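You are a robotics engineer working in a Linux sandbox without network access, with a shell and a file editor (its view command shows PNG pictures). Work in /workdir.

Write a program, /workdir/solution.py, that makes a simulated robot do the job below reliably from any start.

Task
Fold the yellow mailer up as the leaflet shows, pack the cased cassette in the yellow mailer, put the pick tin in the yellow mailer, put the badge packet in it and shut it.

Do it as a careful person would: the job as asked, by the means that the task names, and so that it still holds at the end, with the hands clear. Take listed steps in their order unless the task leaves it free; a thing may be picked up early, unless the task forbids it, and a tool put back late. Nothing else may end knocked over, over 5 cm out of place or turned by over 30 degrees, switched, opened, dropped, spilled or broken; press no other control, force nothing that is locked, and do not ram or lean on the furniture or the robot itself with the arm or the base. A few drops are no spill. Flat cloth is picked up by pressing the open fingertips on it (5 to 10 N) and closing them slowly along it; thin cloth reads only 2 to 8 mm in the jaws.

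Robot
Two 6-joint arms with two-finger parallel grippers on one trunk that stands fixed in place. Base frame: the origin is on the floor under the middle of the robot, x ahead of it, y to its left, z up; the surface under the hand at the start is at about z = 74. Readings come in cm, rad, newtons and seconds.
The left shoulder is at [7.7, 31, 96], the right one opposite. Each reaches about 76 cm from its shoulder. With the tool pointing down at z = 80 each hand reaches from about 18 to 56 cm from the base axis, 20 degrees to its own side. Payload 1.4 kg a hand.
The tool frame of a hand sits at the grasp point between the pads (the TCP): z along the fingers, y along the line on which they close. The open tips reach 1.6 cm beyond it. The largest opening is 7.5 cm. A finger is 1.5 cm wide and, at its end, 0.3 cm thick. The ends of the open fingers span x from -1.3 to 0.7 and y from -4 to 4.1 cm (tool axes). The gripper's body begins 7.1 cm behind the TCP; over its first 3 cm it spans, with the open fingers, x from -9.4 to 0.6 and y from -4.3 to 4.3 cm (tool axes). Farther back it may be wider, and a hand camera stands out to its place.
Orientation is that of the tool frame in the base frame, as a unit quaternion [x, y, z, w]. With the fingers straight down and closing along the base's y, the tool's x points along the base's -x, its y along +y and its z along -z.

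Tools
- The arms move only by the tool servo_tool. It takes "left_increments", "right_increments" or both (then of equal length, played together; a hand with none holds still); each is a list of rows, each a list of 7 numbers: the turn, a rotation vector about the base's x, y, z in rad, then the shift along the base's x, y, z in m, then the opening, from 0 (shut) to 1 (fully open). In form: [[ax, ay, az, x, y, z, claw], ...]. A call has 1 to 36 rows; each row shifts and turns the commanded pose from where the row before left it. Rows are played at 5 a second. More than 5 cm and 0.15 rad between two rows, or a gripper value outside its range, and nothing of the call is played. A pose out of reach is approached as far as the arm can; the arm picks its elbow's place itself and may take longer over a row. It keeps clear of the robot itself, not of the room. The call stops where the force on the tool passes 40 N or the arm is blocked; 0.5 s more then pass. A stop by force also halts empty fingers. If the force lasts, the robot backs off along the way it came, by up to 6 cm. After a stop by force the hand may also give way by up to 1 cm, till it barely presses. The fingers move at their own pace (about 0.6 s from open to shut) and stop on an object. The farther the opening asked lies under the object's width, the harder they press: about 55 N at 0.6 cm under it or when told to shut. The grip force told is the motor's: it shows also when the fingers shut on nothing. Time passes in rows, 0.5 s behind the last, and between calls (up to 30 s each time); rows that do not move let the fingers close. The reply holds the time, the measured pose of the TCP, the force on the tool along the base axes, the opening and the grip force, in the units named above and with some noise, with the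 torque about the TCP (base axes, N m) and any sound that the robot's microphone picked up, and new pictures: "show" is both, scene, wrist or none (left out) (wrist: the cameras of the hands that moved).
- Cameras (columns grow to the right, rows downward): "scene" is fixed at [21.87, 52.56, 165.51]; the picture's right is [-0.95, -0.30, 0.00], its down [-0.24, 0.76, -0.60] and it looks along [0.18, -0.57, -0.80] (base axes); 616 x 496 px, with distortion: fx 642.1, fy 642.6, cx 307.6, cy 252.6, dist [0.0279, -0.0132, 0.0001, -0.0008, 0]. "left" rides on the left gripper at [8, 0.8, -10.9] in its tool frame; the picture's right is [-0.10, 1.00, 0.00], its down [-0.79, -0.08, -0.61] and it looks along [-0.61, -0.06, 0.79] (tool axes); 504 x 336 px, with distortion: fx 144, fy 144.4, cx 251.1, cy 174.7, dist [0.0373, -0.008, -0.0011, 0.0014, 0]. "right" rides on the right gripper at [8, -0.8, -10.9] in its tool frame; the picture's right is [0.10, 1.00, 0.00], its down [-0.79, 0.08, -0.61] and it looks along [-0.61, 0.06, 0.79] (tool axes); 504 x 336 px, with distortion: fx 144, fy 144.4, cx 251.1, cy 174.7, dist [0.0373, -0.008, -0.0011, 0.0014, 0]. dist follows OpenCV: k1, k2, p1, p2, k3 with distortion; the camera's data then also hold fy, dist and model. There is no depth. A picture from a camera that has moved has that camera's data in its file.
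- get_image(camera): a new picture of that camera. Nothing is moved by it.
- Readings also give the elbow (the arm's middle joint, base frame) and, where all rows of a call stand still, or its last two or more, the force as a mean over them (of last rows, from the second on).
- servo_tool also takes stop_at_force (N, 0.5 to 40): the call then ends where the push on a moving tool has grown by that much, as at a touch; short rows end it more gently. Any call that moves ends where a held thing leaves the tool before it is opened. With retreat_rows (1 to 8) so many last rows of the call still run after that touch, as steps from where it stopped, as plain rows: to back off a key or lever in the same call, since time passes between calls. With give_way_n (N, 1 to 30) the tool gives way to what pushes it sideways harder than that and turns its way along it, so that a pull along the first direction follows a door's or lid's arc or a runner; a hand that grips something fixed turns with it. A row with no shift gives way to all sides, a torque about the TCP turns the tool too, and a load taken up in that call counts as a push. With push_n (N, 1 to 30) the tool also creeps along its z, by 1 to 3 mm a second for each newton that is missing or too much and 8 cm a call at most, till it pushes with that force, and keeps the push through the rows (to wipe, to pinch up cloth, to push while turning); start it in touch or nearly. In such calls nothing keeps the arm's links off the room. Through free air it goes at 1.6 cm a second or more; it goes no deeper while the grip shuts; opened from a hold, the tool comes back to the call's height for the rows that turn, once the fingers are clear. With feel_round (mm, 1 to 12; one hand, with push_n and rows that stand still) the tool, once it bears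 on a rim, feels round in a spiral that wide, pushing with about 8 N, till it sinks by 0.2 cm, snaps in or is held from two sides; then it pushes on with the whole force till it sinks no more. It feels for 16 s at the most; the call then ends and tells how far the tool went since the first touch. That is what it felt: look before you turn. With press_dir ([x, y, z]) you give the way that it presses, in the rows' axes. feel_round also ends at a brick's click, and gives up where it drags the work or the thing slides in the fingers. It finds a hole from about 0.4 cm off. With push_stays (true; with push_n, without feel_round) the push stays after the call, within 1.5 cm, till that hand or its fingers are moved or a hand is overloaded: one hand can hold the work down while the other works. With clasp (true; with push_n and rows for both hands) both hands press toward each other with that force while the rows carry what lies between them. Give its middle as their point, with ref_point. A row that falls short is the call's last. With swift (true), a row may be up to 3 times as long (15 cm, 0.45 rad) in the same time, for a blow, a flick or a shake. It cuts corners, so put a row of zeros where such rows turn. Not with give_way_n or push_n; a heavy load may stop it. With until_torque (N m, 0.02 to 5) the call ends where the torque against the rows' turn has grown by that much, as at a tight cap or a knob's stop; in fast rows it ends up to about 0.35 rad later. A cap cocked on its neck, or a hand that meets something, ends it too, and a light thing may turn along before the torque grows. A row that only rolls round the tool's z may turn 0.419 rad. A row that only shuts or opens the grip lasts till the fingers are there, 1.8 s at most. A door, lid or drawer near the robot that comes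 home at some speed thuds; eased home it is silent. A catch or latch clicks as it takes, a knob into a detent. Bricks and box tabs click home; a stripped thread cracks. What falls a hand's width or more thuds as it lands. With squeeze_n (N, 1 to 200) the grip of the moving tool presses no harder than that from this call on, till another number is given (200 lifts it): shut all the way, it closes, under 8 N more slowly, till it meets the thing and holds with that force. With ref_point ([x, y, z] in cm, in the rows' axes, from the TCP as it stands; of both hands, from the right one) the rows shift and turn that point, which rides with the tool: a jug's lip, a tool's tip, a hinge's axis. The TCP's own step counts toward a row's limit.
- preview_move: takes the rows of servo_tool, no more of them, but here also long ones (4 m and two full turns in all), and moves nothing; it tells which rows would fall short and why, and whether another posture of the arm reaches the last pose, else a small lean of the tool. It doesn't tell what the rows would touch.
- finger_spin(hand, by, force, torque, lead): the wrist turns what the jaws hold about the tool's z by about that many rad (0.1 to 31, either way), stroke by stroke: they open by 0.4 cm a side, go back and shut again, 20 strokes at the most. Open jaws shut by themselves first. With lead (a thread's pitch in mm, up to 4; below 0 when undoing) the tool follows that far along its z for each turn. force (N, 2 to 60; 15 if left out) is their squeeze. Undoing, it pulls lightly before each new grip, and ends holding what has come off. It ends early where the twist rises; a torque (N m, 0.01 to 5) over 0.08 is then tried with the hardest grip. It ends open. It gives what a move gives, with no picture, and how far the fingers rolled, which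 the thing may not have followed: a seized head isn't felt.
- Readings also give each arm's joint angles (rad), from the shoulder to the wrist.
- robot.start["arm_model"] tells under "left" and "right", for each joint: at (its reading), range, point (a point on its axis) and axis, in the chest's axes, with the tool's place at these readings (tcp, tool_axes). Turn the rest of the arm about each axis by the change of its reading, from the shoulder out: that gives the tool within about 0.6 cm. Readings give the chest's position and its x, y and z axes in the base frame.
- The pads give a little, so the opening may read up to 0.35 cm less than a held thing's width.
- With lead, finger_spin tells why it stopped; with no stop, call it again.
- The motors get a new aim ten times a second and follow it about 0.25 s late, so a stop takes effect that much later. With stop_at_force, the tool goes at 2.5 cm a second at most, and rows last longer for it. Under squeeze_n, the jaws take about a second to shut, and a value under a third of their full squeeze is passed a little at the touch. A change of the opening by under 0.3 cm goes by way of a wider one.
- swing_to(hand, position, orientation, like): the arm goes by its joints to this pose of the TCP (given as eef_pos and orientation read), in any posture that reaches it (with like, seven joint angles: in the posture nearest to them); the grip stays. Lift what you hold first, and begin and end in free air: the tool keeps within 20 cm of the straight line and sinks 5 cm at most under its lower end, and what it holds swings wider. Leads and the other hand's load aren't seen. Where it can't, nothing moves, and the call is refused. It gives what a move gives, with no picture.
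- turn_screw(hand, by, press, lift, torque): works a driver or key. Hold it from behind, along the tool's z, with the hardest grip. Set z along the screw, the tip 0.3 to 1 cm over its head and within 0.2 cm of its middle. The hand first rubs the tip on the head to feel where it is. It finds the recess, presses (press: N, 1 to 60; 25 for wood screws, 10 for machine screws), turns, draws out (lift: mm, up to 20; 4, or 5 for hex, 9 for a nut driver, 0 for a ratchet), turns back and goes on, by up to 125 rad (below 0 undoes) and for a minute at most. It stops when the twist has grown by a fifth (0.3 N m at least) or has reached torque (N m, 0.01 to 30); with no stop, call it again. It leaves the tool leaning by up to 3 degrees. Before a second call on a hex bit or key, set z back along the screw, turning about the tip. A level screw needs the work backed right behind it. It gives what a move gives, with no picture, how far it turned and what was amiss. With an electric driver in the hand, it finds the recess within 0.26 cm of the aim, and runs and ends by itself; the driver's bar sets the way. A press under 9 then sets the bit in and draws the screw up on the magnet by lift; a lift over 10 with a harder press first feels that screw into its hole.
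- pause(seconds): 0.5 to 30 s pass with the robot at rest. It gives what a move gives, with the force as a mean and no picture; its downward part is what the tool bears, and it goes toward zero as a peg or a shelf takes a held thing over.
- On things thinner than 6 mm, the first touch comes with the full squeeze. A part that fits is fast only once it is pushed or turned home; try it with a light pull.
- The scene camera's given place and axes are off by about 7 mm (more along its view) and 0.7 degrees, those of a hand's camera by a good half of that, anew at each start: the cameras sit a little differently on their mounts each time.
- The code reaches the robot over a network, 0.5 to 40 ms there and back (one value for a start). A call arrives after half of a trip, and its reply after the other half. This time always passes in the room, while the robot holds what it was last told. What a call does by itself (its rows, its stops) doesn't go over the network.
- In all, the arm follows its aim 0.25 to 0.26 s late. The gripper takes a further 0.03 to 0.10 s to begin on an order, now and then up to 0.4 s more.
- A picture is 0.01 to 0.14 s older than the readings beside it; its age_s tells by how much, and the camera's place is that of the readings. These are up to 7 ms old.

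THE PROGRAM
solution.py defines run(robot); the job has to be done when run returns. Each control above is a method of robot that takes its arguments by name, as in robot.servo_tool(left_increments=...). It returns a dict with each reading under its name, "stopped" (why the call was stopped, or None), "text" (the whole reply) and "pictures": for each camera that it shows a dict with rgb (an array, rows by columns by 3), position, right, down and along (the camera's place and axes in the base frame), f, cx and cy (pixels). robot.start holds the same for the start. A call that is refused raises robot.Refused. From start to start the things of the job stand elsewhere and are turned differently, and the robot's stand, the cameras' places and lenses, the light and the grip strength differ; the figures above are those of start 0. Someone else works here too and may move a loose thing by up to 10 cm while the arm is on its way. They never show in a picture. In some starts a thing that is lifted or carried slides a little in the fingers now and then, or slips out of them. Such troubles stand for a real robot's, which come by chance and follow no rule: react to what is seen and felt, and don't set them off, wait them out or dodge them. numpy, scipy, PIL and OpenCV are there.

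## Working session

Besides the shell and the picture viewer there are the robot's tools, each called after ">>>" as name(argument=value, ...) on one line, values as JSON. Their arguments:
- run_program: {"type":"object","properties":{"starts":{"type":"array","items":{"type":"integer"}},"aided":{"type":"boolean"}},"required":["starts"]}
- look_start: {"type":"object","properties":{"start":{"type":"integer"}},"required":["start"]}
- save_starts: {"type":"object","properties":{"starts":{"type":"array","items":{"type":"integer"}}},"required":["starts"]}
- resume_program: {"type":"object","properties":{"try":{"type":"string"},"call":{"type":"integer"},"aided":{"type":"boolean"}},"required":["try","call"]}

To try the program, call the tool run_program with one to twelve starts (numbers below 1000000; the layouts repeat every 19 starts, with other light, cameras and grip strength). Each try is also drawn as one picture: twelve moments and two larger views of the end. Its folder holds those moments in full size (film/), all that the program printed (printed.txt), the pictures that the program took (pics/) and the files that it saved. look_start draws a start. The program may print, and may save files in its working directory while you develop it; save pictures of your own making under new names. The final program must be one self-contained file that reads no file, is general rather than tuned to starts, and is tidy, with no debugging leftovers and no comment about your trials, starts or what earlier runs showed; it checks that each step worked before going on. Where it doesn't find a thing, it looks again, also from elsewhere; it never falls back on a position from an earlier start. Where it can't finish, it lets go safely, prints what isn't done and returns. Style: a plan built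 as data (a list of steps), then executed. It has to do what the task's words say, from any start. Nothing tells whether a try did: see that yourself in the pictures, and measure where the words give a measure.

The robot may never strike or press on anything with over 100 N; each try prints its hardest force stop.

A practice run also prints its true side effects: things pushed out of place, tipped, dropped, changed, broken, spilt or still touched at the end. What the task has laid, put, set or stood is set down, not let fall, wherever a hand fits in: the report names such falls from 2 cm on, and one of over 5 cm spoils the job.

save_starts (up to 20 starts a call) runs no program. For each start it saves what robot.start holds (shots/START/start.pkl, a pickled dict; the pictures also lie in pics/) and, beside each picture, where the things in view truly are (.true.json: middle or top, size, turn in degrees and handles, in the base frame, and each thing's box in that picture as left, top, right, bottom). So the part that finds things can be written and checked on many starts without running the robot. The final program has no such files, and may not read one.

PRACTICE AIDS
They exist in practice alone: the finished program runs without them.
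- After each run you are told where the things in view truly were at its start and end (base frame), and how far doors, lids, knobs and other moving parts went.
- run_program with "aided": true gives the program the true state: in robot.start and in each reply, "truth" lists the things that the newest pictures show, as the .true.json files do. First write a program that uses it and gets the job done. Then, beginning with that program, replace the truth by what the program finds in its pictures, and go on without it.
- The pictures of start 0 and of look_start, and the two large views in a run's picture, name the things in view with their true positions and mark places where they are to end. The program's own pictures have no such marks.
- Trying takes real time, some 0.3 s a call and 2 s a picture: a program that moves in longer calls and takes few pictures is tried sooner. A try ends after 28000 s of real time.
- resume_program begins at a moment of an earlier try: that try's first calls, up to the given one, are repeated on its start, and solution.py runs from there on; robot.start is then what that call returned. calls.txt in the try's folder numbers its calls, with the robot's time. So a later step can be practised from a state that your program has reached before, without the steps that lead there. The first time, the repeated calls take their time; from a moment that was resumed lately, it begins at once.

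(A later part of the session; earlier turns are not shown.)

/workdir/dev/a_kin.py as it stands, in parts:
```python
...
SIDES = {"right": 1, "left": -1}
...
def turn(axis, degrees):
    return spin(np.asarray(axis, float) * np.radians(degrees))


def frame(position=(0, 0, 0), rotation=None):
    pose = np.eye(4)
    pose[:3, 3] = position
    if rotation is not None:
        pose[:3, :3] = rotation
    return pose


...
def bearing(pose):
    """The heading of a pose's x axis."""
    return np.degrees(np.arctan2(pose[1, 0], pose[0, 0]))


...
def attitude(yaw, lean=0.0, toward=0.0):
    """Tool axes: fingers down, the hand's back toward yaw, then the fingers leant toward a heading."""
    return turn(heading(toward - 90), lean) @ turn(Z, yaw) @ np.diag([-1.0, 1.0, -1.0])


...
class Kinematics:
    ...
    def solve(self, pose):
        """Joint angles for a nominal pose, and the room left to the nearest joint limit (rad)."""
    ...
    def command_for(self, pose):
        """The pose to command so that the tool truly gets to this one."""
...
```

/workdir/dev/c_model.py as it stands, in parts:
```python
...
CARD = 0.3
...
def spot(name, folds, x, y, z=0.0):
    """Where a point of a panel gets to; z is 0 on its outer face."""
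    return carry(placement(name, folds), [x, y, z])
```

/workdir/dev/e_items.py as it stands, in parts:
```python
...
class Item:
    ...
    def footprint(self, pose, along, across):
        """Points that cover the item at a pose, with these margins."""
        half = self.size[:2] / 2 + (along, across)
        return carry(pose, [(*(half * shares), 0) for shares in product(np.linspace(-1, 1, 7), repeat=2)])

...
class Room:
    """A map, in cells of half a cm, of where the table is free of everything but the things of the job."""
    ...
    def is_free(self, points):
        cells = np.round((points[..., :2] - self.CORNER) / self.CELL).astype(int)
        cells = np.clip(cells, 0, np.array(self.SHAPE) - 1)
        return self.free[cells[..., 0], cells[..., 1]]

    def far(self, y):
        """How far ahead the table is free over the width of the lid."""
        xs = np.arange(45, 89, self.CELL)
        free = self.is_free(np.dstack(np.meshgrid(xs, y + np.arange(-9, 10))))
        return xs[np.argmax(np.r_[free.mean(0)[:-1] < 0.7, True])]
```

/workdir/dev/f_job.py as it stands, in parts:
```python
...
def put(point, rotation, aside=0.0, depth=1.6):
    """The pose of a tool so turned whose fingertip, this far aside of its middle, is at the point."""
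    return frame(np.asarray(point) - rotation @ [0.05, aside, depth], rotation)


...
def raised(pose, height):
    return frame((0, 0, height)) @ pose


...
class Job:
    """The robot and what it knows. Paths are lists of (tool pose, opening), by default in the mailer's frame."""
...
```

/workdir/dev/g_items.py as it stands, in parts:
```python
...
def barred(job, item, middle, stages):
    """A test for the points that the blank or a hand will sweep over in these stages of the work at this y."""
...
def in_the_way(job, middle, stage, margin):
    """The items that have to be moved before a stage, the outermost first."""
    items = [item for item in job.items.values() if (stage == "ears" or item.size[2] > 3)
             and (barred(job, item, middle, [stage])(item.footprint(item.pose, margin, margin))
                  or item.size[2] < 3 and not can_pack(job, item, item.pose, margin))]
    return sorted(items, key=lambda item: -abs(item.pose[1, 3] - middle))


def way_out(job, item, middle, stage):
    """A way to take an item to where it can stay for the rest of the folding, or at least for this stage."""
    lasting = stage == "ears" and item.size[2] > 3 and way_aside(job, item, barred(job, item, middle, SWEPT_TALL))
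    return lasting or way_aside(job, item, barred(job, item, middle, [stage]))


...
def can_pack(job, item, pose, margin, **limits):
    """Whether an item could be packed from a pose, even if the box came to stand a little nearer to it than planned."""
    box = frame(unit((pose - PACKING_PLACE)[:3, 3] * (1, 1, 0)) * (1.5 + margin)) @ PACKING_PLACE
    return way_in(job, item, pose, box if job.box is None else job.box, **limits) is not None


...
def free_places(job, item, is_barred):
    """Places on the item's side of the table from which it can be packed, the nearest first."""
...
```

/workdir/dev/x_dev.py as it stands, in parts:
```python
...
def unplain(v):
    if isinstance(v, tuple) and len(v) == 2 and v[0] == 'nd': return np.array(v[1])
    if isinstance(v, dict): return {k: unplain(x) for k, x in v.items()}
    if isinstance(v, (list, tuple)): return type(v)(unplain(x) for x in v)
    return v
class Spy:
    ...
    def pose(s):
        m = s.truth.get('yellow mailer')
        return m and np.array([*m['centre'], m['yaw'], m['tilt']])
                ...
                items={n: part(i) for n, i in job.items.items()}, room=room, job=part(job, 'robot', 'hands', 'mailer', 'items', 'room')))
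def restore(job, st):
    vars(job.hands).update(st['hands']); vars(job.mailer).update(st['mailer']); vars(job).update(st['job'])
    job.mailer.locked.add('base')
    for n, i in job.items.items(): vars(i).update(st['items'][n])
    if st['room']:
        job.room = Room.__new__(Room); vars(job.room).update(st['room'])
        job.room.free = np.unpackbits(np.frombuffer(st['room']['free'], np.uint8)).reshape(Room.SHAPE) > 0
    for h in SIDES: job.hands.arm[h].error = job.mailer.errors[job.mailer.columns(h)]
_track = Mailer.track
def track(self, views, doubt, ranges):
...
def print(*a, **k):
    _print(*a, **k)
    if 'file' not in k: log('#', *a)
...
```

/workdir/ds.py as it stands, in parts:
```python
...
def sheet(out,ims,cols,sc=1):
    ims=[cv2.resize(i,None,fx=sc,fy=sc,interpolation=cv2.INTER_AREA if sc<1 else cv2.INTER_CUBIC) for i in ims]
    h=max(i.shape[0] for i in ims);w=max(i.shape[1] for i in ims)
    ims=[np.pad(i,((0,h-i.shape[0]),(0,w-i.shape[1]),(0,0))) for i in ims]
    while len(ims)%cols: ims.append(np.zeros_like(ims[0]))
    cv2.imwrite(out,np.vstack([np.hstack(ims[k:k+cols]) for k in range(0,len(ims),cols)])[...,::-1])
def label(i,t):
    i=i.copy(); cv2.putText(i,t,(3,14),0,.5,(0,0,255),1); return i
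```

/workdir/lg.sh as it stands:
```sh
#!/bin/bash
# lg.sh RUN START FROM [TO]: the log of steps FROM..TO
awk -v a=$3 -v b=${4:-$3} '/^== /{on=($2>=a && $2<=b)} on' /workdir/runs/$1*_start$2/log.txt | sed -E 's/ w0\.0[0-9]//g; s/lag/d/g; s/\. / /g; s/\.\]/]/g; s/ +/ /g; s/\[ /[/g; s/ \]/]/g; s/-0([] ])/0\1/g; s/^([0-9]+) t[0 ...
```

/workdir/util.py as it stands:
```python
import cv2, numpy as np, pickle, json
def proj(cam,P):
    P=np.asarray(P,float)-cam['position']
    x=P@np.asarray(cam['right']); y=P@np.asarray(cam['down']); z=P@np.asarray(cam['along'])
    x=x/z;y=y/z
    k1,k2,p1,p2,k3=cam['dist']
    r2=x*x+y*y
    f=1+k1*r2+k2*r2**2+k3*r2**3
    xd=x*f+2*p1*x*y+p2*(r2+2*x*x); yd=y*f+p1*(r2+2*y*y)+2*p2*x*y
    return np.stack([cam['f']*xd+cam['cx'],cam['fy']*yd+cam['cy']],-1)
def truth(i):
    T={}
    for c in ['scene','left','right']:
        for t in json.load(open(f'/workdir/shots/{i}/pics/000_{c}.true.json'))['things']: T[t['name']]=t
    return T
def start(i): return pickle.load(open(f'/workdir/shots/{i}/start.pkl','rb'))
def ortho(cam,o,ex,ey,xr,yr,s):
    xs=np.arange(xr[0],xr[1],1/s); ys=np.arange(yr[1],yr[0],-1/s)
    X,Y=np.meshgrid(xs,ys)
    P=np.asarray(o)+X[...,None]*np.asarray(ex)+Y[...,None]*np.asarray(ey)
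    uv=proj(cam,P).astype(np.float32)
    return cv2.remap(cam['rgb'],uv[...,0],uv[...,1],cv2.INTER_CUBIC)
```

```bash
cd /workdir; ./lg.sh 076 68 0 6 | grep -E "==|SEARCH|FIT|cassette|LOOK|#" | cut -c1-220 | head -60; cat dev/e_items.py
```

```text
== 0 find the mailer and the things to pack call 0 t 0
4 1031 R[11 5.2 15.1] d[0.1 -0.1 -0.1] F[0 1 0] w7.52 L[-12.3 -0.3 15.1] d[0.1 0.1 0] F[0 0 0] w7.52 M[36.1 -6.6 74.1 -104 0] cassette[48.9 -35.2 77.4 -15 90] tin[42.4 25.5 74.8 -108 0] packet[32.8 20.9 74.8 57 0]
 LOOK0 pics..18 ok 0.96/2560 1.7s M[36.3 -7.2 74 -104.1] err[0.2 -0.6 -0.1] 
 SEARCH cased cassette pics..18 0.86 [49 -35.8 77.5 -15.2] size[10.9 1.7 6.9] err[0.1 -0.6 0 -0.2]
 SEARCH pick tin pics..18 0.79 [42.8 24.8 74.8 70.8] size[7.1 4.7 1.6] err[0.4 -0.7 0 -1.2]
 SEARCH badge packet pics..18 0.86 [33.4 20.4 74.8 56.2] size[7 5 1.6] err[0.6 -0.5 0 -0.8]
== 1 make room for folding call 23 t 15
 FIT cased cassette pics..19 0.76 [48.9 -36.1 77.5 -15.2] size[10.9 1.7 6.9] err[0 -0.9 0 -0.2]
29 1321>1260 R[24.8 19.1 8.1] d[0.2 0.1 0.5] F[-1 4 -1] w1.65 g25 cassette[48.8 -35.3 80.9 -14 91]
30 1284>1267 R[27.9 6.3 8.2] d[0.3 -0.1 0.2] F[0 3 1] w1.65 g24 cassette[35.6 -35.3 81.3 1 91]
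32 1284>1270 R[28 6.3 6.5] d[0.2 -0.1 -0.1] F[-1 4 -1] w1.65 g24 cassette[35.7 -35.3 79.6 1 91]
33 1284>1270 R[28 6.3 4.5] d[0.2 -0.1 -0.1] F[1 -3 1] w1.65 g24 cassette[35.6 -35.3 77.6 1 91]
 SEARCH cased cassette pics..21 0.86 [35.5 -35.9 77.4 -179.8] size[10.9 1.7 6.9] err[0 -0.6 0 -0.8]
 FIT pick tin pics..22 0.88 [42.8 24.9 74.8 71.5] size[7.1 4.7 1.6] err[0.4 -0.6 0 -0.5]
 SEARCH pick tin pics..24 0.78 [41.4 27.3 74.8 0.7] size[7.1 4.7 1.6] err[0.4 -0.7 0 -1.3]
 FIT badge packet pics..25 0.88 [33.2 20.4 74.8 58.4] size[7 5 1.6] err[0.4 -0.5 0 1.4]
 SEARCH badge packet pics..27 0.90 [29.5 25.6 74.8 -140.5] size[7 5 1.6] err[0.6 -0.5 0 -0.5]
== 2 square the blank up call 68 t 106
 LOOK1 pics..30 ok 0.96/497 0.5s M[36.3 -7.2 74 -104.2] err[0.2 -0.6 -0.2] 
 LOOK2 pics..33 ok 0.95/423 0.3s M[36.2 -7.1 74 -104] err[0.1 -0.5 0] 
 LOOK3 pics..36 ok 0.95/415 0.4s M[34.9 -3.5 74 -89.2] err[0.3 -0.5 -0.2] 
== 3 fold the left back ear call 89 t 121
 LOOK4 pics..39 ok 0.80/324 0.4s M[35 -3.5 74.1 -89.1] err[0.4 -0.5 -0.1] lbe=-0(0)
 LOOK5 pics..42 ok 0.81/334 0.4s M[34.9 -3.4 74.1 -89.1] err[0.3 -0.4 -0.1] lbe=14(13)
 LOOK6 pics..45 ok 0.97/416 0.4s M[35 -3.6 74.1 -89.1] err[0.3 -0.6 -0.1] lbe=89(89)
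== 4 fold the right back ear call 112 t 146
 LOOK7 pics..48 ok 0.80/299 0.5s M[34.9 -3.6 74.1 -89.3] err[0.2 -0.6 -0.3] rbe=-0(0)
 LOOK8 pics..51 ok 0.79/310 0.5s M[34.9 -3.6 74.1 -89.3] err[0.2 -0.6 -0.3] rbe=13(14)
 LOOK9 pics..54 ok 0.97/459 0.5s M[35 -3.5 74.1 -89.2] err[0.3 -0.5 -0.2] rbe=90(90)
== 5 make room for rolling the walls call 135 t 173
== 6 crease the back wall call 135 t 173
 LOOK10 pics..57 ok 0.96/442 0.3s M[35 -3.5 74.1 -89.1] err[0.3 -0.5 -0.1] 
 LOOK11 pics..60 ok 0.86/466 0.6s M[36.1 -4.2 74 -89.7] err[0.3 -0.6 -0.7] bw=5(6)
# Not yet done: crease the back wall.
 LOOK12 pics..63 ok 0.87/449 0.3s M[36.1 -4.2 74 -89.7] err[0.3 -0.6 -0.7] 
 LOOK13 pics..66 ok 0.86/465 0.7s M[36.7 -4.1 74 -90.1] err[0.4 -0.5 -0.1] bw=8(10)
# Not yet done: crease the back wall.
 LOOK14 pics..69 ok 0.86/436 0.5s M[36.7 -4.1 74 -90.1] err[0.4 -0.5 -0.1] 
 LOOK15 pics..72 ok 0.85/449 0.6s M[37.4 -4.1 74 -89.9] err[0.3 -0.5 -0.9] bw=15(16)


# ---------------------------------------------------------------- finding the things to pack

class Item:
    """A box-shaped thing of one colour. Its frame is at its middle, with x along it and y across the grip."""

    def __init__(self, name, side, slot, sizes, hue, coloured):
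        """The slot is the item's x in the box; it is coloured from its top down to the given depth."""
        self.name, self.side, self.slot, self.sizes, self.hue, self.coloured = name, side, slot, sizes, hue, coloured
        self.size, self.pose = np.array(sizes[0]), None
        self.lifted = self.packed = False

    def footprint(self, pose, along, across):
        """Points that cover the item at a pose, with these margins."""
        half = self.size[:2] / 2 + (along, across)
        return carry(pose, [(*(half * shares), 0) for shares in product(np.linspace(-1, 1, 7), repeat=2)])

    def covers(self, points, margin):
        return (abs(carry(invert(self.pose), points)[..., :2]) < self.size[:2] / 2 + margin).all(-1)

    def mask(self, view):
        hue, saturation, value = np.moveaxis(view.hsv, 2, 0)
        centre, width, vivid = self.hue
        vivid = np.where(view.layers[..., 2] < 400, 0.35, vivid)        # the robot's grey can be tinted
        mask = ((abs(wrap(hue - centre)) < width) & (saturation > vivid) & (value > 0.16)).astype(np.uint8)
        for contour in cv2.findContours(mask, cv2.RETR_EXTERNAL, cv2.CHAIN_APPROX_SIMPLE)[0]:
            cv2.drawContours(mask, [contour], 0, 1, cv2.FILLED)
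        return cv2.morphologyEx(mask, cv2.MORPH_CLOSE, np.ones((3, 3), np.uint8)) > 0

    def area_in_box(self, view, box, reach):
        """How many square cm of the item's colour a picture shows in the box, from its front wall to this y."""
        rows, columns = np.nonzero(self.mask(view))
        if not len(rows):
            return 0.0
        eye, rays = carry(invert(box), view.eye), view.rays(np.c_[columns, rows])
        local = rays @ box[:3, :3]
        rim, floor = ((z - eye[2]) / np.minimum(local[:, 2:], -1e-3) for z in (7.4, 1.9))
        inside = (abs(eye + rim * local)[:, :2] < (8.4, 5.8)).all(1) & ((eye + floor * local)[:, 1] < reach)
        return np.sum(((floor[:, 0] / view.lens[0, 0]) ** 2 * (rays @ view.pose[:3, 2]) ** 3)[inside])

    def evidence(self, view, mask, centre):
        """Rays through the unhidden pixels round a place, and which of these pixels have the item's colour."""
        distance = np.linalg.norm(centre - view.eye)
        corners = view.pixels(centre + 0.62 * self.size[0] * np.array(list(product((-1, 1), repeat=3))))
        corners = corners[corners[:, 0] > -5e3]
        if len(corners) < 4:
            return np.zeros((0, 3)), np.zeros(0, bool)
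        low, high = (np.clip(edge, 0, mask.shape[::-1]).astype(int) for edge in (corners.min(0), corners.max(0)))
        stride = 1 + int(np.sqrt(np.prod(high - low) / 4000))
        rows, columns = np.mgrid[low[1]:high[1]:stride, low[0]:high[0]:stride].reshape(2, -1)
        shown = (view.layers[rows, columns, 2] > distance + 3) | mask[rows, columns]
        rows, columns = rows[shown], columns[shown]
        rays = view.rays(np.c_[columns, rows]) if len(rows) else np.zeros((0, 3))
        near = np.linalg.norm(np.cross(rays, centre - view.eye), axis=1) < 0.5 * self.size[0] + 3.5
        return rays[near], mask[rows, columns][near]

    def overlap(self, pose, samples):
        """Intersection over union of the item's silhouettes and its colour."""
        high = self.size / 2
        low = np.r_[-high[:2], high[2] - min(self.coloured, self.size[2])]
        shared, total = 0, 0
        for eye, rays, coloured in samples:
            origin, local = carry(invert(pose), eye), rays @ pose[:3, :3] + 1e-9
            a, b = (low - origin) / local, (high - origin) / local
            enter = np.minimum(a, b)
            hit = enter.max(1) < np.maximum(a, b).min(1)
            counted = ~(hit & (enter.argmax(1) == 2) & (self.size[2] > self.size[1]))
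            shared += np.sum(hit & coloured & counted)
            total += np.sum((hit | coloured) & counted)
        return shared / (total + 40)

    def fit(self, views, pose, turns=(0,)):
        """Shifts and turns a pose till the silhouettes match; returns the match and the pose."""
        samples = [(view.eye, *self.evidence(view, self.mask(view), pose[:3, 3])) for view in views]
        moves = [sign * move for move in np.diag([1, 1, 0, 0, 0, 0.2])[[0, 1, 5]] for sign in (1, -1)]
        results = []
        for angle in turns:
            best = pose @ frame(rotation=turn(Z, angle))
            match, step = self.overlap(best, samples), 1.0
            while step > 0.06:
                trials = [best @ nudge(step * move) for move in moves]
                matches = [self.overlap(trial, samples) for trial in trials]
                if max(matches) > match:
                    match, best = max(matches), trials[np.argmax(matches)]
                else:
                    step /= 2
            results.append((match, best))
        return max(results, key=lambda result: result[0])

    def search(self, views):
        """Looks over the item's side of the table for it, resting any way it can; returns the best match."""
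        best = (0.0, None, self.size)
        for size in self.sizes:
            self.size, places = np.array(size), []
            for view in views:
                _, _, stats, centres = cv2.connectedComponentsWithStats(self.mask(view).astype(np.uint8))
                for area, ray in zip(stats[1:, 4], view.rays(centres)[1:]):
                    distance = (TABLE + size[2] / 2 - view.eye[2]) / min(ray[2], -1e-3)
                    place = view.eye + distance * ray
                    extent = area * (distance / view.lens[0, 0]) ** 2 * (ray @ view.pose[:3, 2]) ** 3
                    if area > 25 and 3 < extent < 130 and 12 < place[0] < 85 and -60 < SIDES[self.side] * place[1] < 15:
                        places.append((extent, place))
            tried = []
            for _, place in sorted(places, key=lambda entry: -entry[0]):
                if len(tried) < 4 and all(np.linalg.norm(place - other) > 3 for other in tried):
                    tried.append(place)
                    found = (*self.fit(views, frame(place), (0, 45, 90, 135)), self.size)
                    best = max(best, found, key=lambda entry: entry[0])
        match, self.pose, self.size = best
        return match


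def things_to_pack():
    return [Item("cased cassette", "right", 0, [(10.9, 1.7, 6.9), (10.9, 6.9, 1.7)], (200, 22, 0.19), 7),
            Item("pick tin", "left", 3.2, [(7.1, 4.7, 1.6)], (-6, 16, 0.27), 0.6),
            Item("badge packet", "left", -3.1, [(7.0, 5.0, 1.6)], (145, 53, 0.13), 7)]


# ---------------------------------------------------------------- free room on the table

class Room:
    """A map, in cells of half a cm, of where the table is free of everything but the things of the job."""

    CELL, CORNER, SHAPE = 0.5, np.array([10.0, -60.0]), (160, 240)

    def __init__(self, views, mailer, items):
        ground = np.dstack([*np.mgrid[:self.SHAPE[0], :self.SHAPE[1]] * self.CELL + self.CORNER[:, None, None],
                            np.full(self.SHAPE, TABLE)])
        busy, seen = 0, 0
        for view in views:
            pixels, distance = view.pixels(ground), np.linalg.norm(ground - view.eye, axis=2)
            layers, hsv = view.sample(pixels), view.sample(pixels, view.hsv)
            shown = cv2.erode((layers[..., 2] > distance).astype(np.uint8), np.ones((5, 5), np.uint8))
            contrast = cv2.morphologyEx(layers[..., 1], cv2.MORPH_GRADIENT, np.ones((3, 3), np.uint8))
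            weight = shown * (view.lens[0, 0] / distance) ** 2 * (view.eye[2] - TABLE) / distance
            busy, seen = busy + weight * ((contrast > 0.13) | (hsv[..., 1] > 0.3)), seen + weight
        plain = (seen > 0) & (busy < 0.5 * seen)
        blank = mailer.covers(carry(invert(mailer.pose), ground))
        ours = blank | np.any([item.covers(ground, 1.0) for item in items], axis=0)
        ours = cv2.dilate(ours.astype(np.uint8), np.ones((7, 7), np.uint8)) > 0
        free = cv2.morphologyEx((plain | ours).astype(np.uint8), cv2.MORPH_OPEN, np.ones((5, 5), np.uint8))
        labels = cv2.connectedComponents(free, connectivity=4)[1]
        free = labels == np.bincount(labels[blank]).argmax()
        first = free.argmax(0)[free.any(0)]
        self.near = self.CORNER[0] + self.CELL * np.median(first)
        self.free = free & (ground[..., 0] >= self.near)
        # The table's right edge shows poorly, so only what the things stand on now is trusted.
        self.right = min(item.footprint(item.pose, 0.3, 0.3)[:, 1].min() for item in items)

    def is_free(self, points):
        cells = np.round((points[..., :2] - self.CORNER) / self.CELL).astype(int)
        cells = np.clip(cells, 0, np.array(self.SHAPE) - 1)
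        return self.free[cells[..., 0], cells[..., 1]]

    def far(self, y):
        """How far ahead the table is free over the width of the lid."""
        xs = np.arange(45, 89, self.CELL)
        free = self.is_free(np.dstack(np.meshgrid(xs, y + np.arange(-9, 10))))
        return xs[np.argmax(np.r_[free.mean(0)[:-1] < 0.7, True])]
```

```bash
cd /workdir; cat ds.py; echo ------; cat dry.py; echo -----; cat rl.py; ./lg.sh 076 68 6 | cut -c1-200 | head -24
```

```text
import pickle,glob,cv2,numpy as np
def moment(run,n):
    m=pickle.load(open(glob.glob(f'/workdir/runs/{run}*/m{n:03d}.pkl')[0],'rb'))
    for p in m['pictures'].values(): p['rgb']=cv2.imdecode(p['rgb'],1)
    return m
def sheet(out,ims,cols,sc=1):
    ims=[cv2.resize(i,None,fx=sc,fy=sc,interpolation=cv2.INTER_AREA if sc<1 else cv2.INTER_CUBIC) for i in ims]
    h=max(i.shape[0] for i in ims);w=max(i.shape[1] for i in ims)
    ims=[np.pad(i,((0,h-i.shape[0]),(0,w-i.shape[1]),(0,0))) for i in ims]
    while len(ims)%cols: ims.append(np.zeros_like(ims[0]))
    cv2.imwrite(out,np.vstack([np.hstack(ims[k:k+cols]) for k in range(0,len(ims),cols)])[...,::-1])
def label(i,t):
    i=i.copy(); cv2.putText(i,t,(3,14),0,.5,(0,0,255),1); return i
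------
# dry run of the plan against a robot that just follows its commands
import time,pickle,sys,glob
for f in sorted(glob.glob('/workdir/dev/[a-i]_*.py')): exec(open(f).read())
from util import truth
np.set_printoptions(precision=1,suppress=True,linewidth=200)
src=open('/workdir/dev/x_dev.py').read(); exec(src[src.index('def short'):src.index('class Spy')])
class Robot:
    class Refused(Exception): pass
    def __init__(s,i):
        s.start=pickle.load(open(f'/workdir/shots/{i}/start.pkl','rb')); s.tr=truth(i); s.rows=0; s.i=i
        s.T={h:frame(s.start[h+'_eef_pos'],Rotation.from_quat(s.start[h+'_orientation']).as_matrix()) for h in SIDES}; s.w={h:7.5 for h in SIDES}; s.notes={}
    def reply(s):
        r={'stopped':None,'text':'heard: click'}
        for h,T in s.T.items():
            r[h+'_eef_pos']=T[:3,3]; r[h+'_orientation']=Rotation.from_matrix(T[:3,:3]).as_quat(); r[h+'_force']=[0,0,27]; r[h+'_gripper_width']=s.w[h]
        return r
    def note(s,k,v):
        k=(s.step,k); s.notes[k]=min(v,s.notes.get(k,v))
    def servo_tool(s,**k):
        for n in range(max(len(k.get(h+'_increments',[])) for h in SIDES)):
            s.rows+=1
            for h in SIDES:
                if h+'_increments' not in k: continue
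                row=k[h+'_increments'][n]; assert np.linalg.norm(row[:3])<0.15 and np.linalg.norm(row[3:6])<0.05,row
                T=s.T[h].copy(); T[:3,:3]=spin(row[:3])@T[:3,:3]; T[:3,3]+=100*np.array(row[3:6]); s.T[h]=T; s.w[h]=row[6]*7.5
                q=carry(T,Hands.CORNERS); d=np.maximum(q[:,0]-16,np.maximum(q[:,2]-86.3,abs(q[:,1])-42)).min()
                if d<0.7: s.note('plate '+h[0],d)
                if q[:,2].min()<74.5: s.note('table '+h[0],q[:,2].min()-74)
                room=s.H.arm[h].solve(T)[1]
                if room<0.04: s.note('room '+h[0],room*100)
            a,b=(carry(s.T[h],BODY[:,:3]) for h in SIDES); d=(np.linalg.norm(a[:,None]-b,axis=2)-BODY[:,3:]-BODY[:,3]).min()
            if d<1: s.note('hands',d)
        return s.reply()
    def pause(s,**k): return s.reply()
BODY=beads(((-4.4,0,-11,3.2),(-4.4,0,-24,4.0)),((0,0,-11,0.8),(8,0,-11,1.6)),*[((x,-3,-8.5,1.7),(x,3,-8.5,1.7)) for x in(-0.8,-4.4,-8)])
def survey_(job):
    r=job.robot; tr=r.tr; m=job.mailer; V=[m.view(c,p) for c,p in r.start['pictures'].items()]
    t=tr['yellow mailer']; m.pose=frame([*t['centre'][:2],TABLE],turn(Z,t['yaw']))
    for n,it in job.items.items(): it.pose=frame(tr[n]['centre'],turn(Z,tr[n]['yaw']))
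    V=[m.view(c,p) for c,p in r.start['pictures'].items()]; job.room=Room(V,m,job.items.values()); job.views=lambda *a:V
    real=[f for f in sorted(glob.glob('/workdir/runs/0[7-9]*_start*/states.pkl')+glob.glob('/workdir/runs/1*_start*/states.pkl')) if int(f.split('_start')[1].split('/')[0])%19==r.i%19]
    for f in real[::-1]:
        S=pickle.load(open(f,'rb'))
        if 0 in S and 1 in S:
            st=unplain(S[1]); vars(job.room).update(st['room']); job.room.free=np.unpackbits(np.frombuffer(st['room']['free'],np.uint8)).reshape(Room.SHAPE)>0; r.log+='real '; break
    t0=time.time(); job.middle=best_middle(job); r.log+=f'mid {job.middle} {time.time()-t0:.0f}s'; job.stand_by()
def look(job,doubt=1):
    for k,v in job.unsure.items():
        if v==(0,60): job.folds[k]+=10
    job.unsure={}; return [0]
Job.look=look; Job.check_hold=lambda *a:0; Item.search=lambda *a:1; Item.fit=lambda s,v,p:(1,p); find=lambda *a:0
import traceback
old=set_down
def set_down(job,item,tool):
    job.robot.log+=f' [{job.robot.step}{item.name.split()[1][:3]} {job.hands.aim[item.side][:2,3].round()}->{tool[:2,3].round()} lean {np.degrees(np.arccos(-tool[2,2])):.0f}]'
    old(job,item,tool)
Item.area_in_box=lambda *a:9
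_wr=Job.way_round
def wr(job,side,a,b,box):
    w=_wr(job,side,a,b,box); c=sys._getframe(1).f_code.co_name
    if c=='travel' and w is None: job.robot.log+=f' NOWAY{job.robot.step}'
    return w
Job.way_round=wr
for i in map(int,sys.argv[1:]) if sys.argv[1:] else range(19):
    r=Robot(i); job=Job(r); r.H=job.hands; r.log=''
    for n,st in enumerate(PLAN):
        r.step=n
        if n==3: job.mailer.pose=frame([*np.random.uniform(-2,2,2),0])@flat_place(job,job.middle)@frame(rotation=turn(Z,np.random.uniform(-6,6)))
        try:
            (survey_ if n==0 else st.act)(job,*st.arguments)
            if n in (6,8,9) and not st.check(job,*st.arguments): r.log+=f' again{n}'; st.act(job,*st.arguments)
        except Trouble as e:
            r.log+=f' FAIL {n} {e} {[(a.name,a.lineno) for a in traceback.extract_tb(e.__traceback__)[1:3]]}'; break
    print(i,'x',job.room and job.room.near,r.rows,r.log,' '.join(f'{k[0]}:{k[1]} {v:.1f}' for k,v in r.notes.items()))
-----
# replay a look of a run offline: rl.py RUN START LOOK...
import sys,pickle,glob,json
for f in sorted(glob.glob('/workdir/dev/[a-i]_*.py')): exec(open(f).read())
from ds import sheet,label
np.set_printoptions(precision=1,suppress=True,linewidth=200)
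src=open('/workdir/dev/x_dev.py').read(); exec(src[src.index('def short'):src.index('class Spy')])
def picture(d,n,cam):
    p=json.load(open(f'{d}/pics/{n:03d}_{cam}.json')); p={k:np.array(v) if isinstance(v,list) else v for k,v in p.items()}
    p['rgb']=cv2.imread(f'{d}/pics/{n:03d}_{cam}.png')[...,::-1]; return p
def draw(m,v,mask=False):
    im=np.clip(v.rgb,0,255).astype(np.uint8).copy()
    if mask: im[v.layers[...,2]<400]=(im[v.layers[...,2]<400]*0.7+np.array([60,0,60])).astype(np.uint8)
    o,p,a,free=m.outline.edges(m.panel_poses(),v.eye); sh=edge_profiles(v,p,a,free,0.3)[3]
    for q,f in zip(v.pixels(p)[sh],free[sh]): cv2.circle(im,(int(q[0]*8),int(q[1]*8)),8,(0,0,255) if f else (255,0,0),-1,cv2.LINE_AA,3)
    return im
def replay(run,start,k):
    d=glob.glob(f'/workdir/runs/{run}*_start{start}')[0]; L=unplain(pickle.load(open(d+'/looks.pkl','rb'))[k])
    st=unplain(next(iter(pickle.load(open(d+'/states.pkl','rb')).values())))
    class R: start={**L['reading'],**st['start']}
    H=Hands(R); m=Mailer(H); vars(m).update(L['mailer']); m.locked.add('base')
    for h in SIDES: H.arm[h].error=m.errors[m.columns(h)]
    off=len(glob.glob(d+'/pics/*_*.png'))
    calls=open(d+'/calls.txt').read().splitlines(); total=sum('get_image' in c for c in calls[st['call']:])
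    files=sorted(int(f.split('/')[-1].split('_')[0]) for f in glob.glob(d+'/pics/*.png'))
    V=[m.view(c,picture(d,files[n-1-total],c)) for c,n in L['pics'].items()]
    A={k[14:].replace(' flap',''):t['now'] for k,t in L['truth'].items() if 'now' in t and k.startswith('yellow')}
    return m,V,L,A
if __name__=='__main__':
    ims=[]
    for k in map(int,sys.argv[3:]):
        m,V,L,A=replay(sys.argv[1],sys.argv[2],k); ok=m.track(V,L['doubt'],L['ranges']); f,c=m.support(V); t=L['truth'].get('yellow mailer')
        print(k,ok,f'{f/c:.2f}',m.pose[:3,3],round(bearing(m.pose)),t and (t['centre'],t['yaw'],t['tilt']),' '.join(f'{short(n)}={v:.0f}({A.get(n,0):.0f})' for n,v in m.folds.items() if n in L['ranges'] or abs(v-A.get(n,v))>5 or (n=='base' and v>2)))
        ims+=[label(draw(m,v),str(k)) for v in V]
    sheet('/workdir/v.png',ims,3)
== 6 crease the back wall call 135 t 173
136 1459>1426 R[8.8 11.1 10.1] d[0.2 -0.1 -0.2] F[1 -1 0] w2.96
 LOOK10 pics..57 ok 0.96/442 0.3s M[35 -3.5 74.1 -89.1] err[0.3 -0.5 -0.1] 
140 1459>1428 R[8.8 11.3 3.3] d[0.2 -0.3 -0.4] F[-2 6 0] w2.96
141 1459>1429 R[8.8 11.3 3.3] d[0.2 -0.3 -0.4] F[0 0 1] w0.21
142 1467 R[9.2 9.9 5.8] d[0.5 0 0] F[1 1 2] w0.21 | bw=29 M[35.2 -3.2 74.2 -89 1]
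143 1469 R[9.6 12.6 4.8] d[0.2 0 0] F[4 -6 1] w0.21 | bw=10 rbe=87 M[35.8 -3.6 75.8 -89 8]
144 1416>984 L[-16.5 -1.8 1.8] d[0 -0.2 -0.2] F[1 0 3] w7.45
145 1416>985 L[-16.5 -1.8 0.4] d[0.1 -0.2 -2.4] F[-4 -10 25] w7.45 | low=5 bw=2 M[35.8 -3.6 74.9 -89 5]
146 1474>1442 R[8.9 9.3 5] d[0.1 -0.1 -0.1] F[0 -1 0] w3.02 | low=0 bw=6 M[35.8 -3.6 74.2 -89 0]
147 1474>1443 R[9.2 7.5 11] d[-0.1 -0.1 0.4] F[0 -1 -3] w3.02
 LOOK11 pics..60 ok 0.86/466 0.6s M[36.1 -4.2 74 -89.7] err[0.3 -0.6 -0.7] bw=5(6)
# Not yet done: crease the back wall.
151 1459>1426 R[8.9 10.8 10.6] d[0.2 -0.1 -0.2] F[1 -3 -1] w3.02
 LOOK12 pics..63 ok 0.87/449 0.3s M[36.1 -4.2 74 -89.7] err[0.3 -0.6 -0.7] 
155 1459>1428 R[8.8 11 3.7] d[0.3 -0.4 -0.3] F[-3 9 0] w3.02
156 1459>1429 R[8.8 10.9 3.7] d[0.3 -0.3 -0.3] F[-1 1 1] w0.19 | rbe=90
157 1460>924 L[-16.8 0.5 10.3] d[0.1 0 0.2] F[0 -2 -3] w7.46
158 1467 R[8.7 8.8 5.9] d[0.2 0 0] F[0 1 2] w0.19 | bw=37
159 1469 R[8.9 11.5 4.9] d[0.1 0 0] F[1 -8 0] w0.19 | bw=14 M[36.3 -3.5 75.2 -89 5]
160 1416>984 L[-16.6 -1.8 2] d[0.1 -0.1 -0.4] F[-1 -1 2] w7.46
161 1416>985 L[-16.7 -1.8 0.4] d[0.2 -0.1 -2.5] F[-5 -10 27] w7.46 | low=3 bw=10 rbe=87 M[36.3 -3.6 74.7 -90 3]
162 1474>1442 R[8.9 9.2 4.9] d[0.2 0 0] F[1 -2 0] w2.98 | low=0 M[36.3 -3.6 74.1 -90 0]
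163 1474>1443 R[9.1 7.9 11.1] d[0 -0.2 0.5] F[1 -1 -1] w2.98
```

```bash
cd /workdir; cat > st.py <<'E'
# load the state of a run before a step: from st import *; job=load('076',68,5)
import sys,pickle,glob,json,time
for f in sorted(glob.glob('/workdir/dev/[a-i]_*.py')): exec(open(f).read())
np.set_printoptions(precision=1,suppress=True,linewidth=200)
src=open('/workdir/dev/x_dev.py').read(); exec(src[src.index('def short'):src.index('class Spy')]); exec(src[src.index('def restore'):src.index('_track =')])
def load(run,start,k):
    d=glob.glob(f'/workdir/runs/{run}*_start{start}')[0]; st=unplain(pickle.load(open(d+'/states.pkl','rb'))[k])
    s0=pickle.load(open('/workdir/shots/0/start.pkl','rb'))
    class R:
        start={**s0,**st['start']}
    job=Job(R); restore(job,st); job.truth=st['truth']; return job
E
cat > t30.py <<'E'
exec(open('st.py').read())
for s in (61,66,68,69,71,73):
    job=load('076',s,1)
    for h in SIDES:
        a=job.hands.arm[h]; print(s,h,'jz',np.degrees(a.error[24:30]),'foot',a.error[:3],np.degrees(a.error[3:6]),a.points[0])
job=load('076',68,6)
a=job.hands.arm['right']
for lean in range(0,40,5):
    p=job.mailer.pose@put(spot("right back ear", job.folds, 12.5, 10.9, CARD / 2), attitude(90, lean, 90), depth=0.9)
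    print(lean,[ (np.degrees(a.solve(a.command_for(q))[0]),round(a.solve(a.command_for(q))[1],2),round(a.solve(q)[1],2)) for q in (p,raised(p,7))])
print(np.degrees(a.limits))
E
python3 t30.py
```

```text
61 right jz [-0.   0.   0.3  3.5  0.2 -1.1] foot [ 0.4  1.  -0.7] [ 0.3 -0.8 -0. ] [  6.  -30.   91.9]
61 left jz [ 0.1  0.3  0.3  1.5  1.8 -0.5] foot [-0.2  0.3 -0.3] [ 0.5 -0.9 -0.3] [ 6.  30.  91.9]
66 right jz [-0.1 -0.1  0.1  1.2 -0.2  4.5] foot [ 0.3  0.  -0.4] [-0.2 -0.2 -0.3] [  6.  -30.   91.9]
66 left jz [ 0.1  0.3  0.1  0.7  0.3 -2. ] foot [-0.   0.1 -0.3] [ 0.3 -0.5 -0.2] [ 6.  30.  91.9]
68 right jz [-0.3  0.2  0.1 -1.7 -0.3 -2. ] foot [-0.6 -0.  -0.3] [ 0.1 -0.7 -0.6] [  6.  -30.   91.9]
68 left jz [ 0.1 -0.1 -0.1 -2.3 -0.8  0.1] foot [-0.3 -0.5 -0. ] [ 0.9 -0.4 -0.2] [ 6.  30.  91.9]
69 right jz [0.  0.2 0.1 2.  1.3 2.6] foot [ 0.4  0.4 -0.3] [-0.4 -0.4  0.1] [  6.  -30.   91.9]
69 left jz [ 0.1  0.5 -0.   0.3  1.2  0. ] foot [-0.5  0.2 -0.2] [ 0.2 -0.7 -0.1] [ 6.  30.  91.9]
71 right jz [-0.2  0.3  0.3  0.7 -0.6 -0.7] foot [ 0.9  0.  -0.3] [-0.1 -0.9 -0.5] [  6.  -30.   91.9]
71 left jz [-0.1  0.4  0.1 -3.4 -0.9  5.1] foot [-0.9 -0.2 -0.1] [ 0.5 -1.1  0.3] [ 6.  30.  91.9]
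73 right jz [-0.2 -0.2  0.1  1.3 -0.9 -0.8] foot [ 0.1  0.3 -0.1] [-0.4  0.2 -0.3] [  6.  -30.   91.9]
73 left jz [0.  0.3 0.1 2.7 0.2 0.7] foot [ 0.1  0.1 -0.4] [ 0.1 -0.4 -0.1] [ 6.  30.  91.9]
0 [(array([22. , 59.3, 60.9, 62.2, 89.9, 22.4]), np.float64(0.45), np.float64(0.52)), (array([22. , 55.5, 51.9, 75. , 89.9, 22.4]), np.float64(0.23), np.float64(0.3))]
5 [(array([22.7, 53.7, 70.8, 53.2, 91.7, 23. ]), np.float64(0.61), np.float64(0.67)), (array([22.6, 49.1, 62.9, 65.7, 91.7, 23. ]), np.float64(0.39), np.float64(0.46))]
10 [(array([23.4, 49. , 79.4, 44.7, 93.6, 23.5]), np.float64(0.76), np.float64(0.82)), (array([23.3, 43.6, 72.2, 57.2, 93.6, 23.5]), np.float64(0.54), np.float64(0.6))]
15 [(array([24.1, 44.8, 87.2, 36.4, 95.6, 23.9]), np.float64(0.9), np.float64(0.96)), (array([24.1, 38.9, 80.4, 49.2, 95.6, 23.9]), np.float64(0.68), np.float64(0.74))]
20 [(array([24.9, 41.2, 94.4, 28.3, 97.7, 24.2]), np.float64(1.04), np.float64(1.1)), (array([24.9, 34.6, 88. , 41.3, 97.7, 24.2]), np.float64(0.82), np.float64(0.87))]
25 [(array([ 25.8,  38.1, 101. ,  20.2,  99.9,  24.3]), np.float64(1.18), np.float64(1.24)), (array([25.7, 30.8, 95. , 33.5, 99.8, 24.3]), np.float64(0.95), np.float64(1.01))]
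30 [(array([ 26.7,  35.6, 107.3,  12. , 102.1,  24.3]), np.float64(1.18), np.float64(1.13)), (array([ 26.7,  27.5, 101.6,  25.6, 102.1,  24.2]), np.float64(1.09), np.float64(1.14))]
35 [(array([ 27.6,  33.6, 113.1,   3.6, 104.5,  24.1]), np.float64(1.08), np.float64(1.03)), (array([ 27.6,  24.7, 107.9,  17.7, 104.5,  24. ]), np.float64(1.17), np.float64(1.12))]
[[-148.  173.]
 [ -88.  118.]
 [   2.  175.]
 [ -88.   88.]
 [   2.  178.]
 [-118.  118.]]
```

```bash
cd /workdir; cat > t31.py <<'E'
exec(open('st.py').read())
job=load('076',68,5); it=job.items['cased cassette']
print('middle',job.middle,'near',job.room.near,'right',job.room.right,'far',job.room.far(job.middle),it.pose[:3,3],bearing(it.pose))
print([i.name for i in in_the_way(job,job.middle,'walls',0.5)])
b=barred(job,it,job.middle,['walls'])
P=list(free_places(job,it,b)); print(len(P),[(p[:2,3],round(bearing(p))) for p in P[:10]])
print(way_out(job,it,job.middle,'walls'))
for x in np.arange(40,58,1.5):
  row=''
  for y in np.arange(-39,-24,1.5):
    best=0
    for yaw in range(-80,100,20):
        place=frame((x,y,it.pose[2,3]),turn(Z,yaw)); k=0
        if job.room.is_free(it.footprint(place,.5,2)).all():
            k=1
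            if it.footprint(place,0,0)[:,1].min()>job.room.right:
                k=2
                if not b(it.footprint(place,1.2,1.2)):
                    k=3
                    if can_pack(job,it,place,1.2,skews=[0]): k=4
        best=max(best,k)
    row+=str(best)
  print(x,row)
E
python3 t31.py
```

```text
middle -4 near 22.5 right -38.43945497608827 far 68.5 [ 35.5 -35.9  77.4] -179.75914726689535
['cased cassette']
0 []
None
40.0 1222222222
41.5 1122222222
43.0 1122222222
44.5 1122220222
46.0 1122000022
47.5 1110000002
49.0 1110000002
50.5 1010000002
52.0 0000000002
53.5 0000000002
55.0 0000000022
56.5 0000000022
```

```bash
cd /workdir; cat > t32.py <<'E'
exec(open('st.py').read())
from ds import sheet,label
ims=[]
for s in (61,66,68,69,71,73):
    job=load('076',s,1); im=np.dstack([job.room.free*200+30]*3).astype(np.uint8)
    for it in job.items.values():
        for p in it.footprint(it.pose,0,0):
            c=np.round((p[:2]-Room.CORNER)/Room.CELL).astype(int); im[c[0],c[1]]=(255,0,0)
    ims.append(label(cv2.resize(im[::-1,::-1],None,fx=2,fy=2,interpolation=0),str(s)))
ims+=[cv2.resize(cv2.imread(glob.glob('runs/076_start68/pics/*_scene.png')[0] if 0 else sorted(glob.glob('runs/076_start68/pics/*_scene.png'))[k])[...,::-1],(400,320)) for k in (0,5,6)]
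sheet('v.png',ims,3)
E
python3 t32.py
```

```text
(no output)
```

View /workdir/v.png

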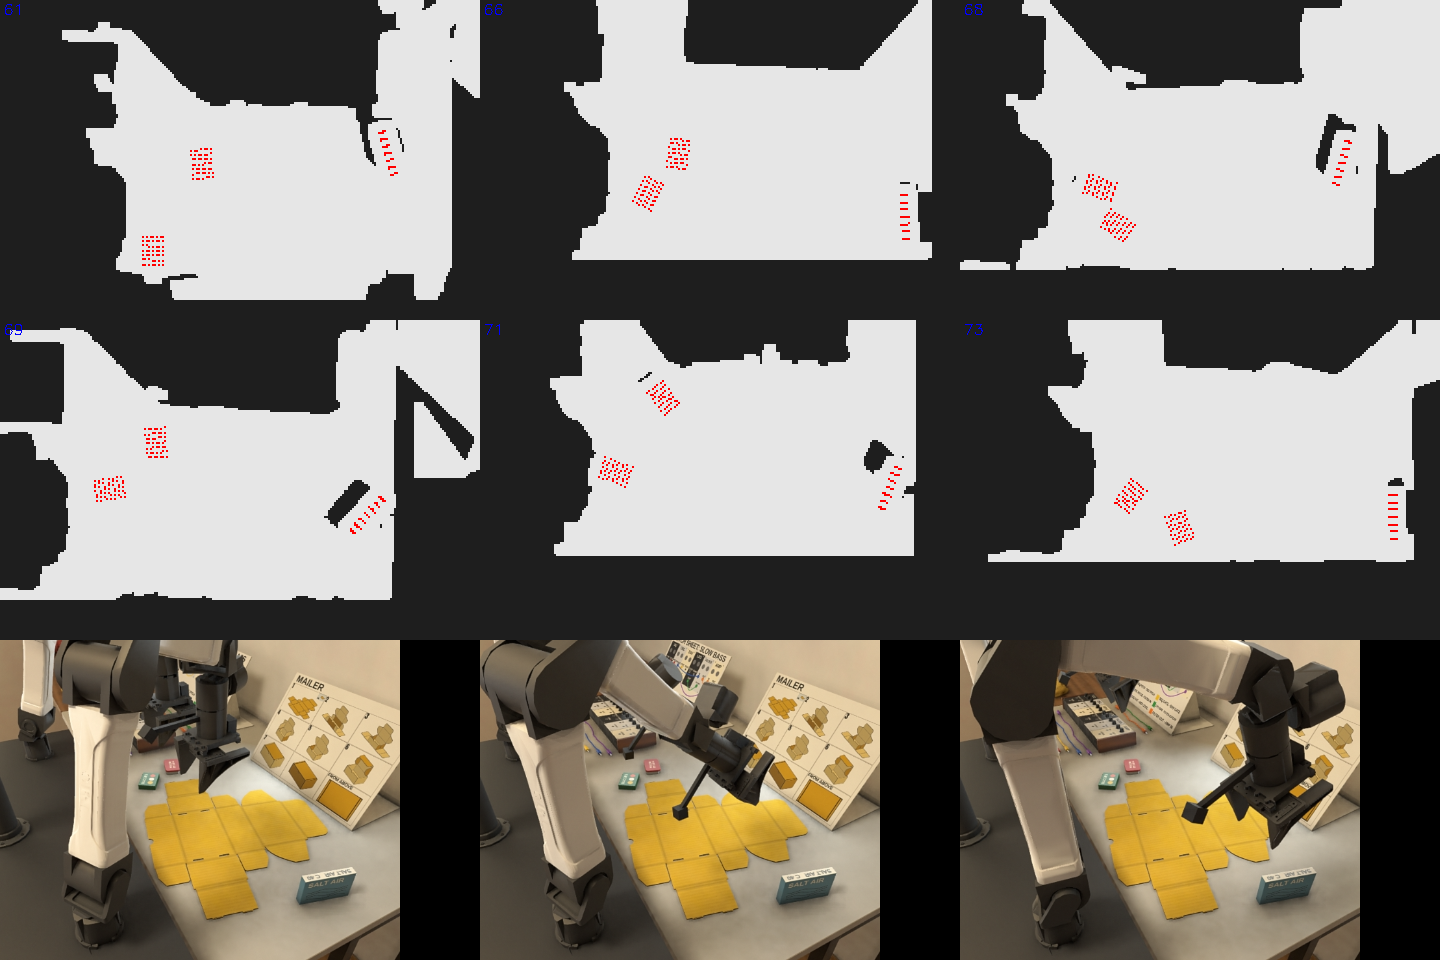

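```bash
cd /workdir; cat runs/076_start71/printed.txt | head -5; ./lg.sh 076 71 0 1 | cut -c1-220 | grep -v LOOK | sed -n '3,200p' | grep -E "tin|#| L\[" | head -30
```

```text
Trouble (make room for folding): the left fingers read 0.0 cm.
Not yet done: make room for folding.
Trouble (make room for folding): there is no way to move the pick tin.
Not yet done: square the blank up.
Trouble (fold the left back ear): the arms stopped in row 7 (left hand): the force on the tool passed its limit at 40 N (the readings are from after the stop); the commanded pose is now the measured one.
8 1031 R[16.5 3.5 14.1] d[0.1 0.1 -0.1] F[-1 -2 0] w7.52 L[-15.9 -6.5 14.1] d[0 0.1 -0.1] F[1 -1 1] w7.50 tin[69.8 14.3 74.8 36 0]
12 1031 R[17.7 -6.7 15] d[0 0.1 0] F[-1 1 0] w7.52 L[-10.8 -15.3 14.9] d[-0.2 0 0.1] F[0 0 -1] w7.50
16 1031 R[11 5.1 16.1] d[0 -0.1 -0.1] F[1 0 1] w7.52 L[-11.9 -1.9 16.3] d[0 -0.1 -0.2] F[0 0 0] w7.50
20 1031 R[29.3 3.2 22.1] d[0 0 -0.1] F[-1 -1 -1] w7.52 L[-26 -13.4 21.9] d[-0.1 -0.3 0.1] F[0 1 0] w7.50
 SEARCH pick tin pics..18 0.80 [70.3 13.9 74.8 36.4] size[7.1 4.7 1.6] err[0.5 -0.4 0 0.4]
24 1248>964 L[-34.1 -4.5 7.6] d[-0.1 -0.1 -0.1] F[1 -3 0] w7.50
26 1321>1257 L[-34.1 -4.4 6.6] d[-0.3 -0.1 -0.2] F[-1 0 3] w7.50
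27 1321>1258 L[-34.4 -4.2 0.7] d[0 -0.2 -0.3] F[2 -7 3] w7.50
28 1321>1259 L[-34.3 -4.3 0.5] d[-0.1 -0.1 0] F[1 -8 1] w4.88 g24
29 1321>1260 L[-34.4 -4.4 3.9] d[0 0 0.6] F[2 -2 -1] w4.88 g24 packet[51.3 26.1 78.1 70 0]
30 1284>1267 L[-33.2 -19.6 4.3] d[-0.1 -0.2 0.1] F[-1 6 -1] w4.88 g24 packet[36.4 30 78.8 20 0]
31 1284>1270 L[-33.2 -19.7 4.2] d[-0.1 -0.1 0.1] F[0 1 0] w4.88 g24
32 1284>1270 L[-33.3 -19.6 2.6] d[-0.1 -0.1 -0.2] F[1 -1 1] w4.88 g24 packet[36.4 30 77.1 20 0]
33 1284>1270 L[-33.3 -19.6 0.7] d[-0.1 -0.2 -0.3] F[0 -1 1] w4.88 g24 packet[36.4 30 75.2 20 0]
34 1285>1279 L[-33.3 -19.6 0.6] d[-0.1 -0.2 -0.3] F[0 1 0] w5.83
35 1285>1280 L[-33.2 -19.8 4.2] d[-0.1 0 0.2] F[0 -1 -2] w5.83
36 1323>1018 L[-21.9 -18.9 17] d[0 -0.2 0] F[0 4 1] w4.00
39 1248>964 L[-27.5 16 8.1] d[-0.2 0 0] F[1 11 0] w7.50
 FIT pick tin pics..22 0.76 [68.5 14.2 74.8 35.7] size[7.1 4.7 1.6] err[-1.3 -0.1 0 -0.3]
41 1321>1257 L[-27.3 14.4 7.4] d[-0.1 -0.2 -0.3] F[0 6 0] w7.50
42 1321>1258 L[-27.4 14.5 1.5] d[0 -0.2 -0.4] F[0 -2 1] w7.50
43 1321>1259 L[-27.4 14.5 1.2] d[0 -0.2 -0.1] F[-1 -3 0] tin[71.6 14.8 74.8 50 0]
# Trouble (make room for folding): the left fingers read 0.0 cm.
45 1927>1916 L[-27.5 14.8 1.5] d[0 -0.2 -0.3] F[0 -3 0] w3.00
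46 1927>1918 L[-25.9 12.1 3.6] d[0 -0.1 0.3] F[0 -2 -1] w3.00
47 1919>1018 R[17.7 -5.4 16.9] d[0.1 0 -0.1] F[0 1 1] w4.03 L[-22.1 -18.7 16.9] d[0.2 -0.5 0.1] F[0 2 0] w4.02
49 257>2025 L[-22 -18.9 17] d[0.1 -0.2 0] F[0 1 0] w4.02
# Not yet done: make room for folding.
53 1248>964 L[-28.4 15.6 9.3] d[-0.2 -0.4 -1.1] F[0 4 2] w7.47
 FIT pick tin pics..26 0.75 [73 14.8 74.8 47.9] size[7.1 4.7 1.6] err[1.4 0 0 -2.1]
```

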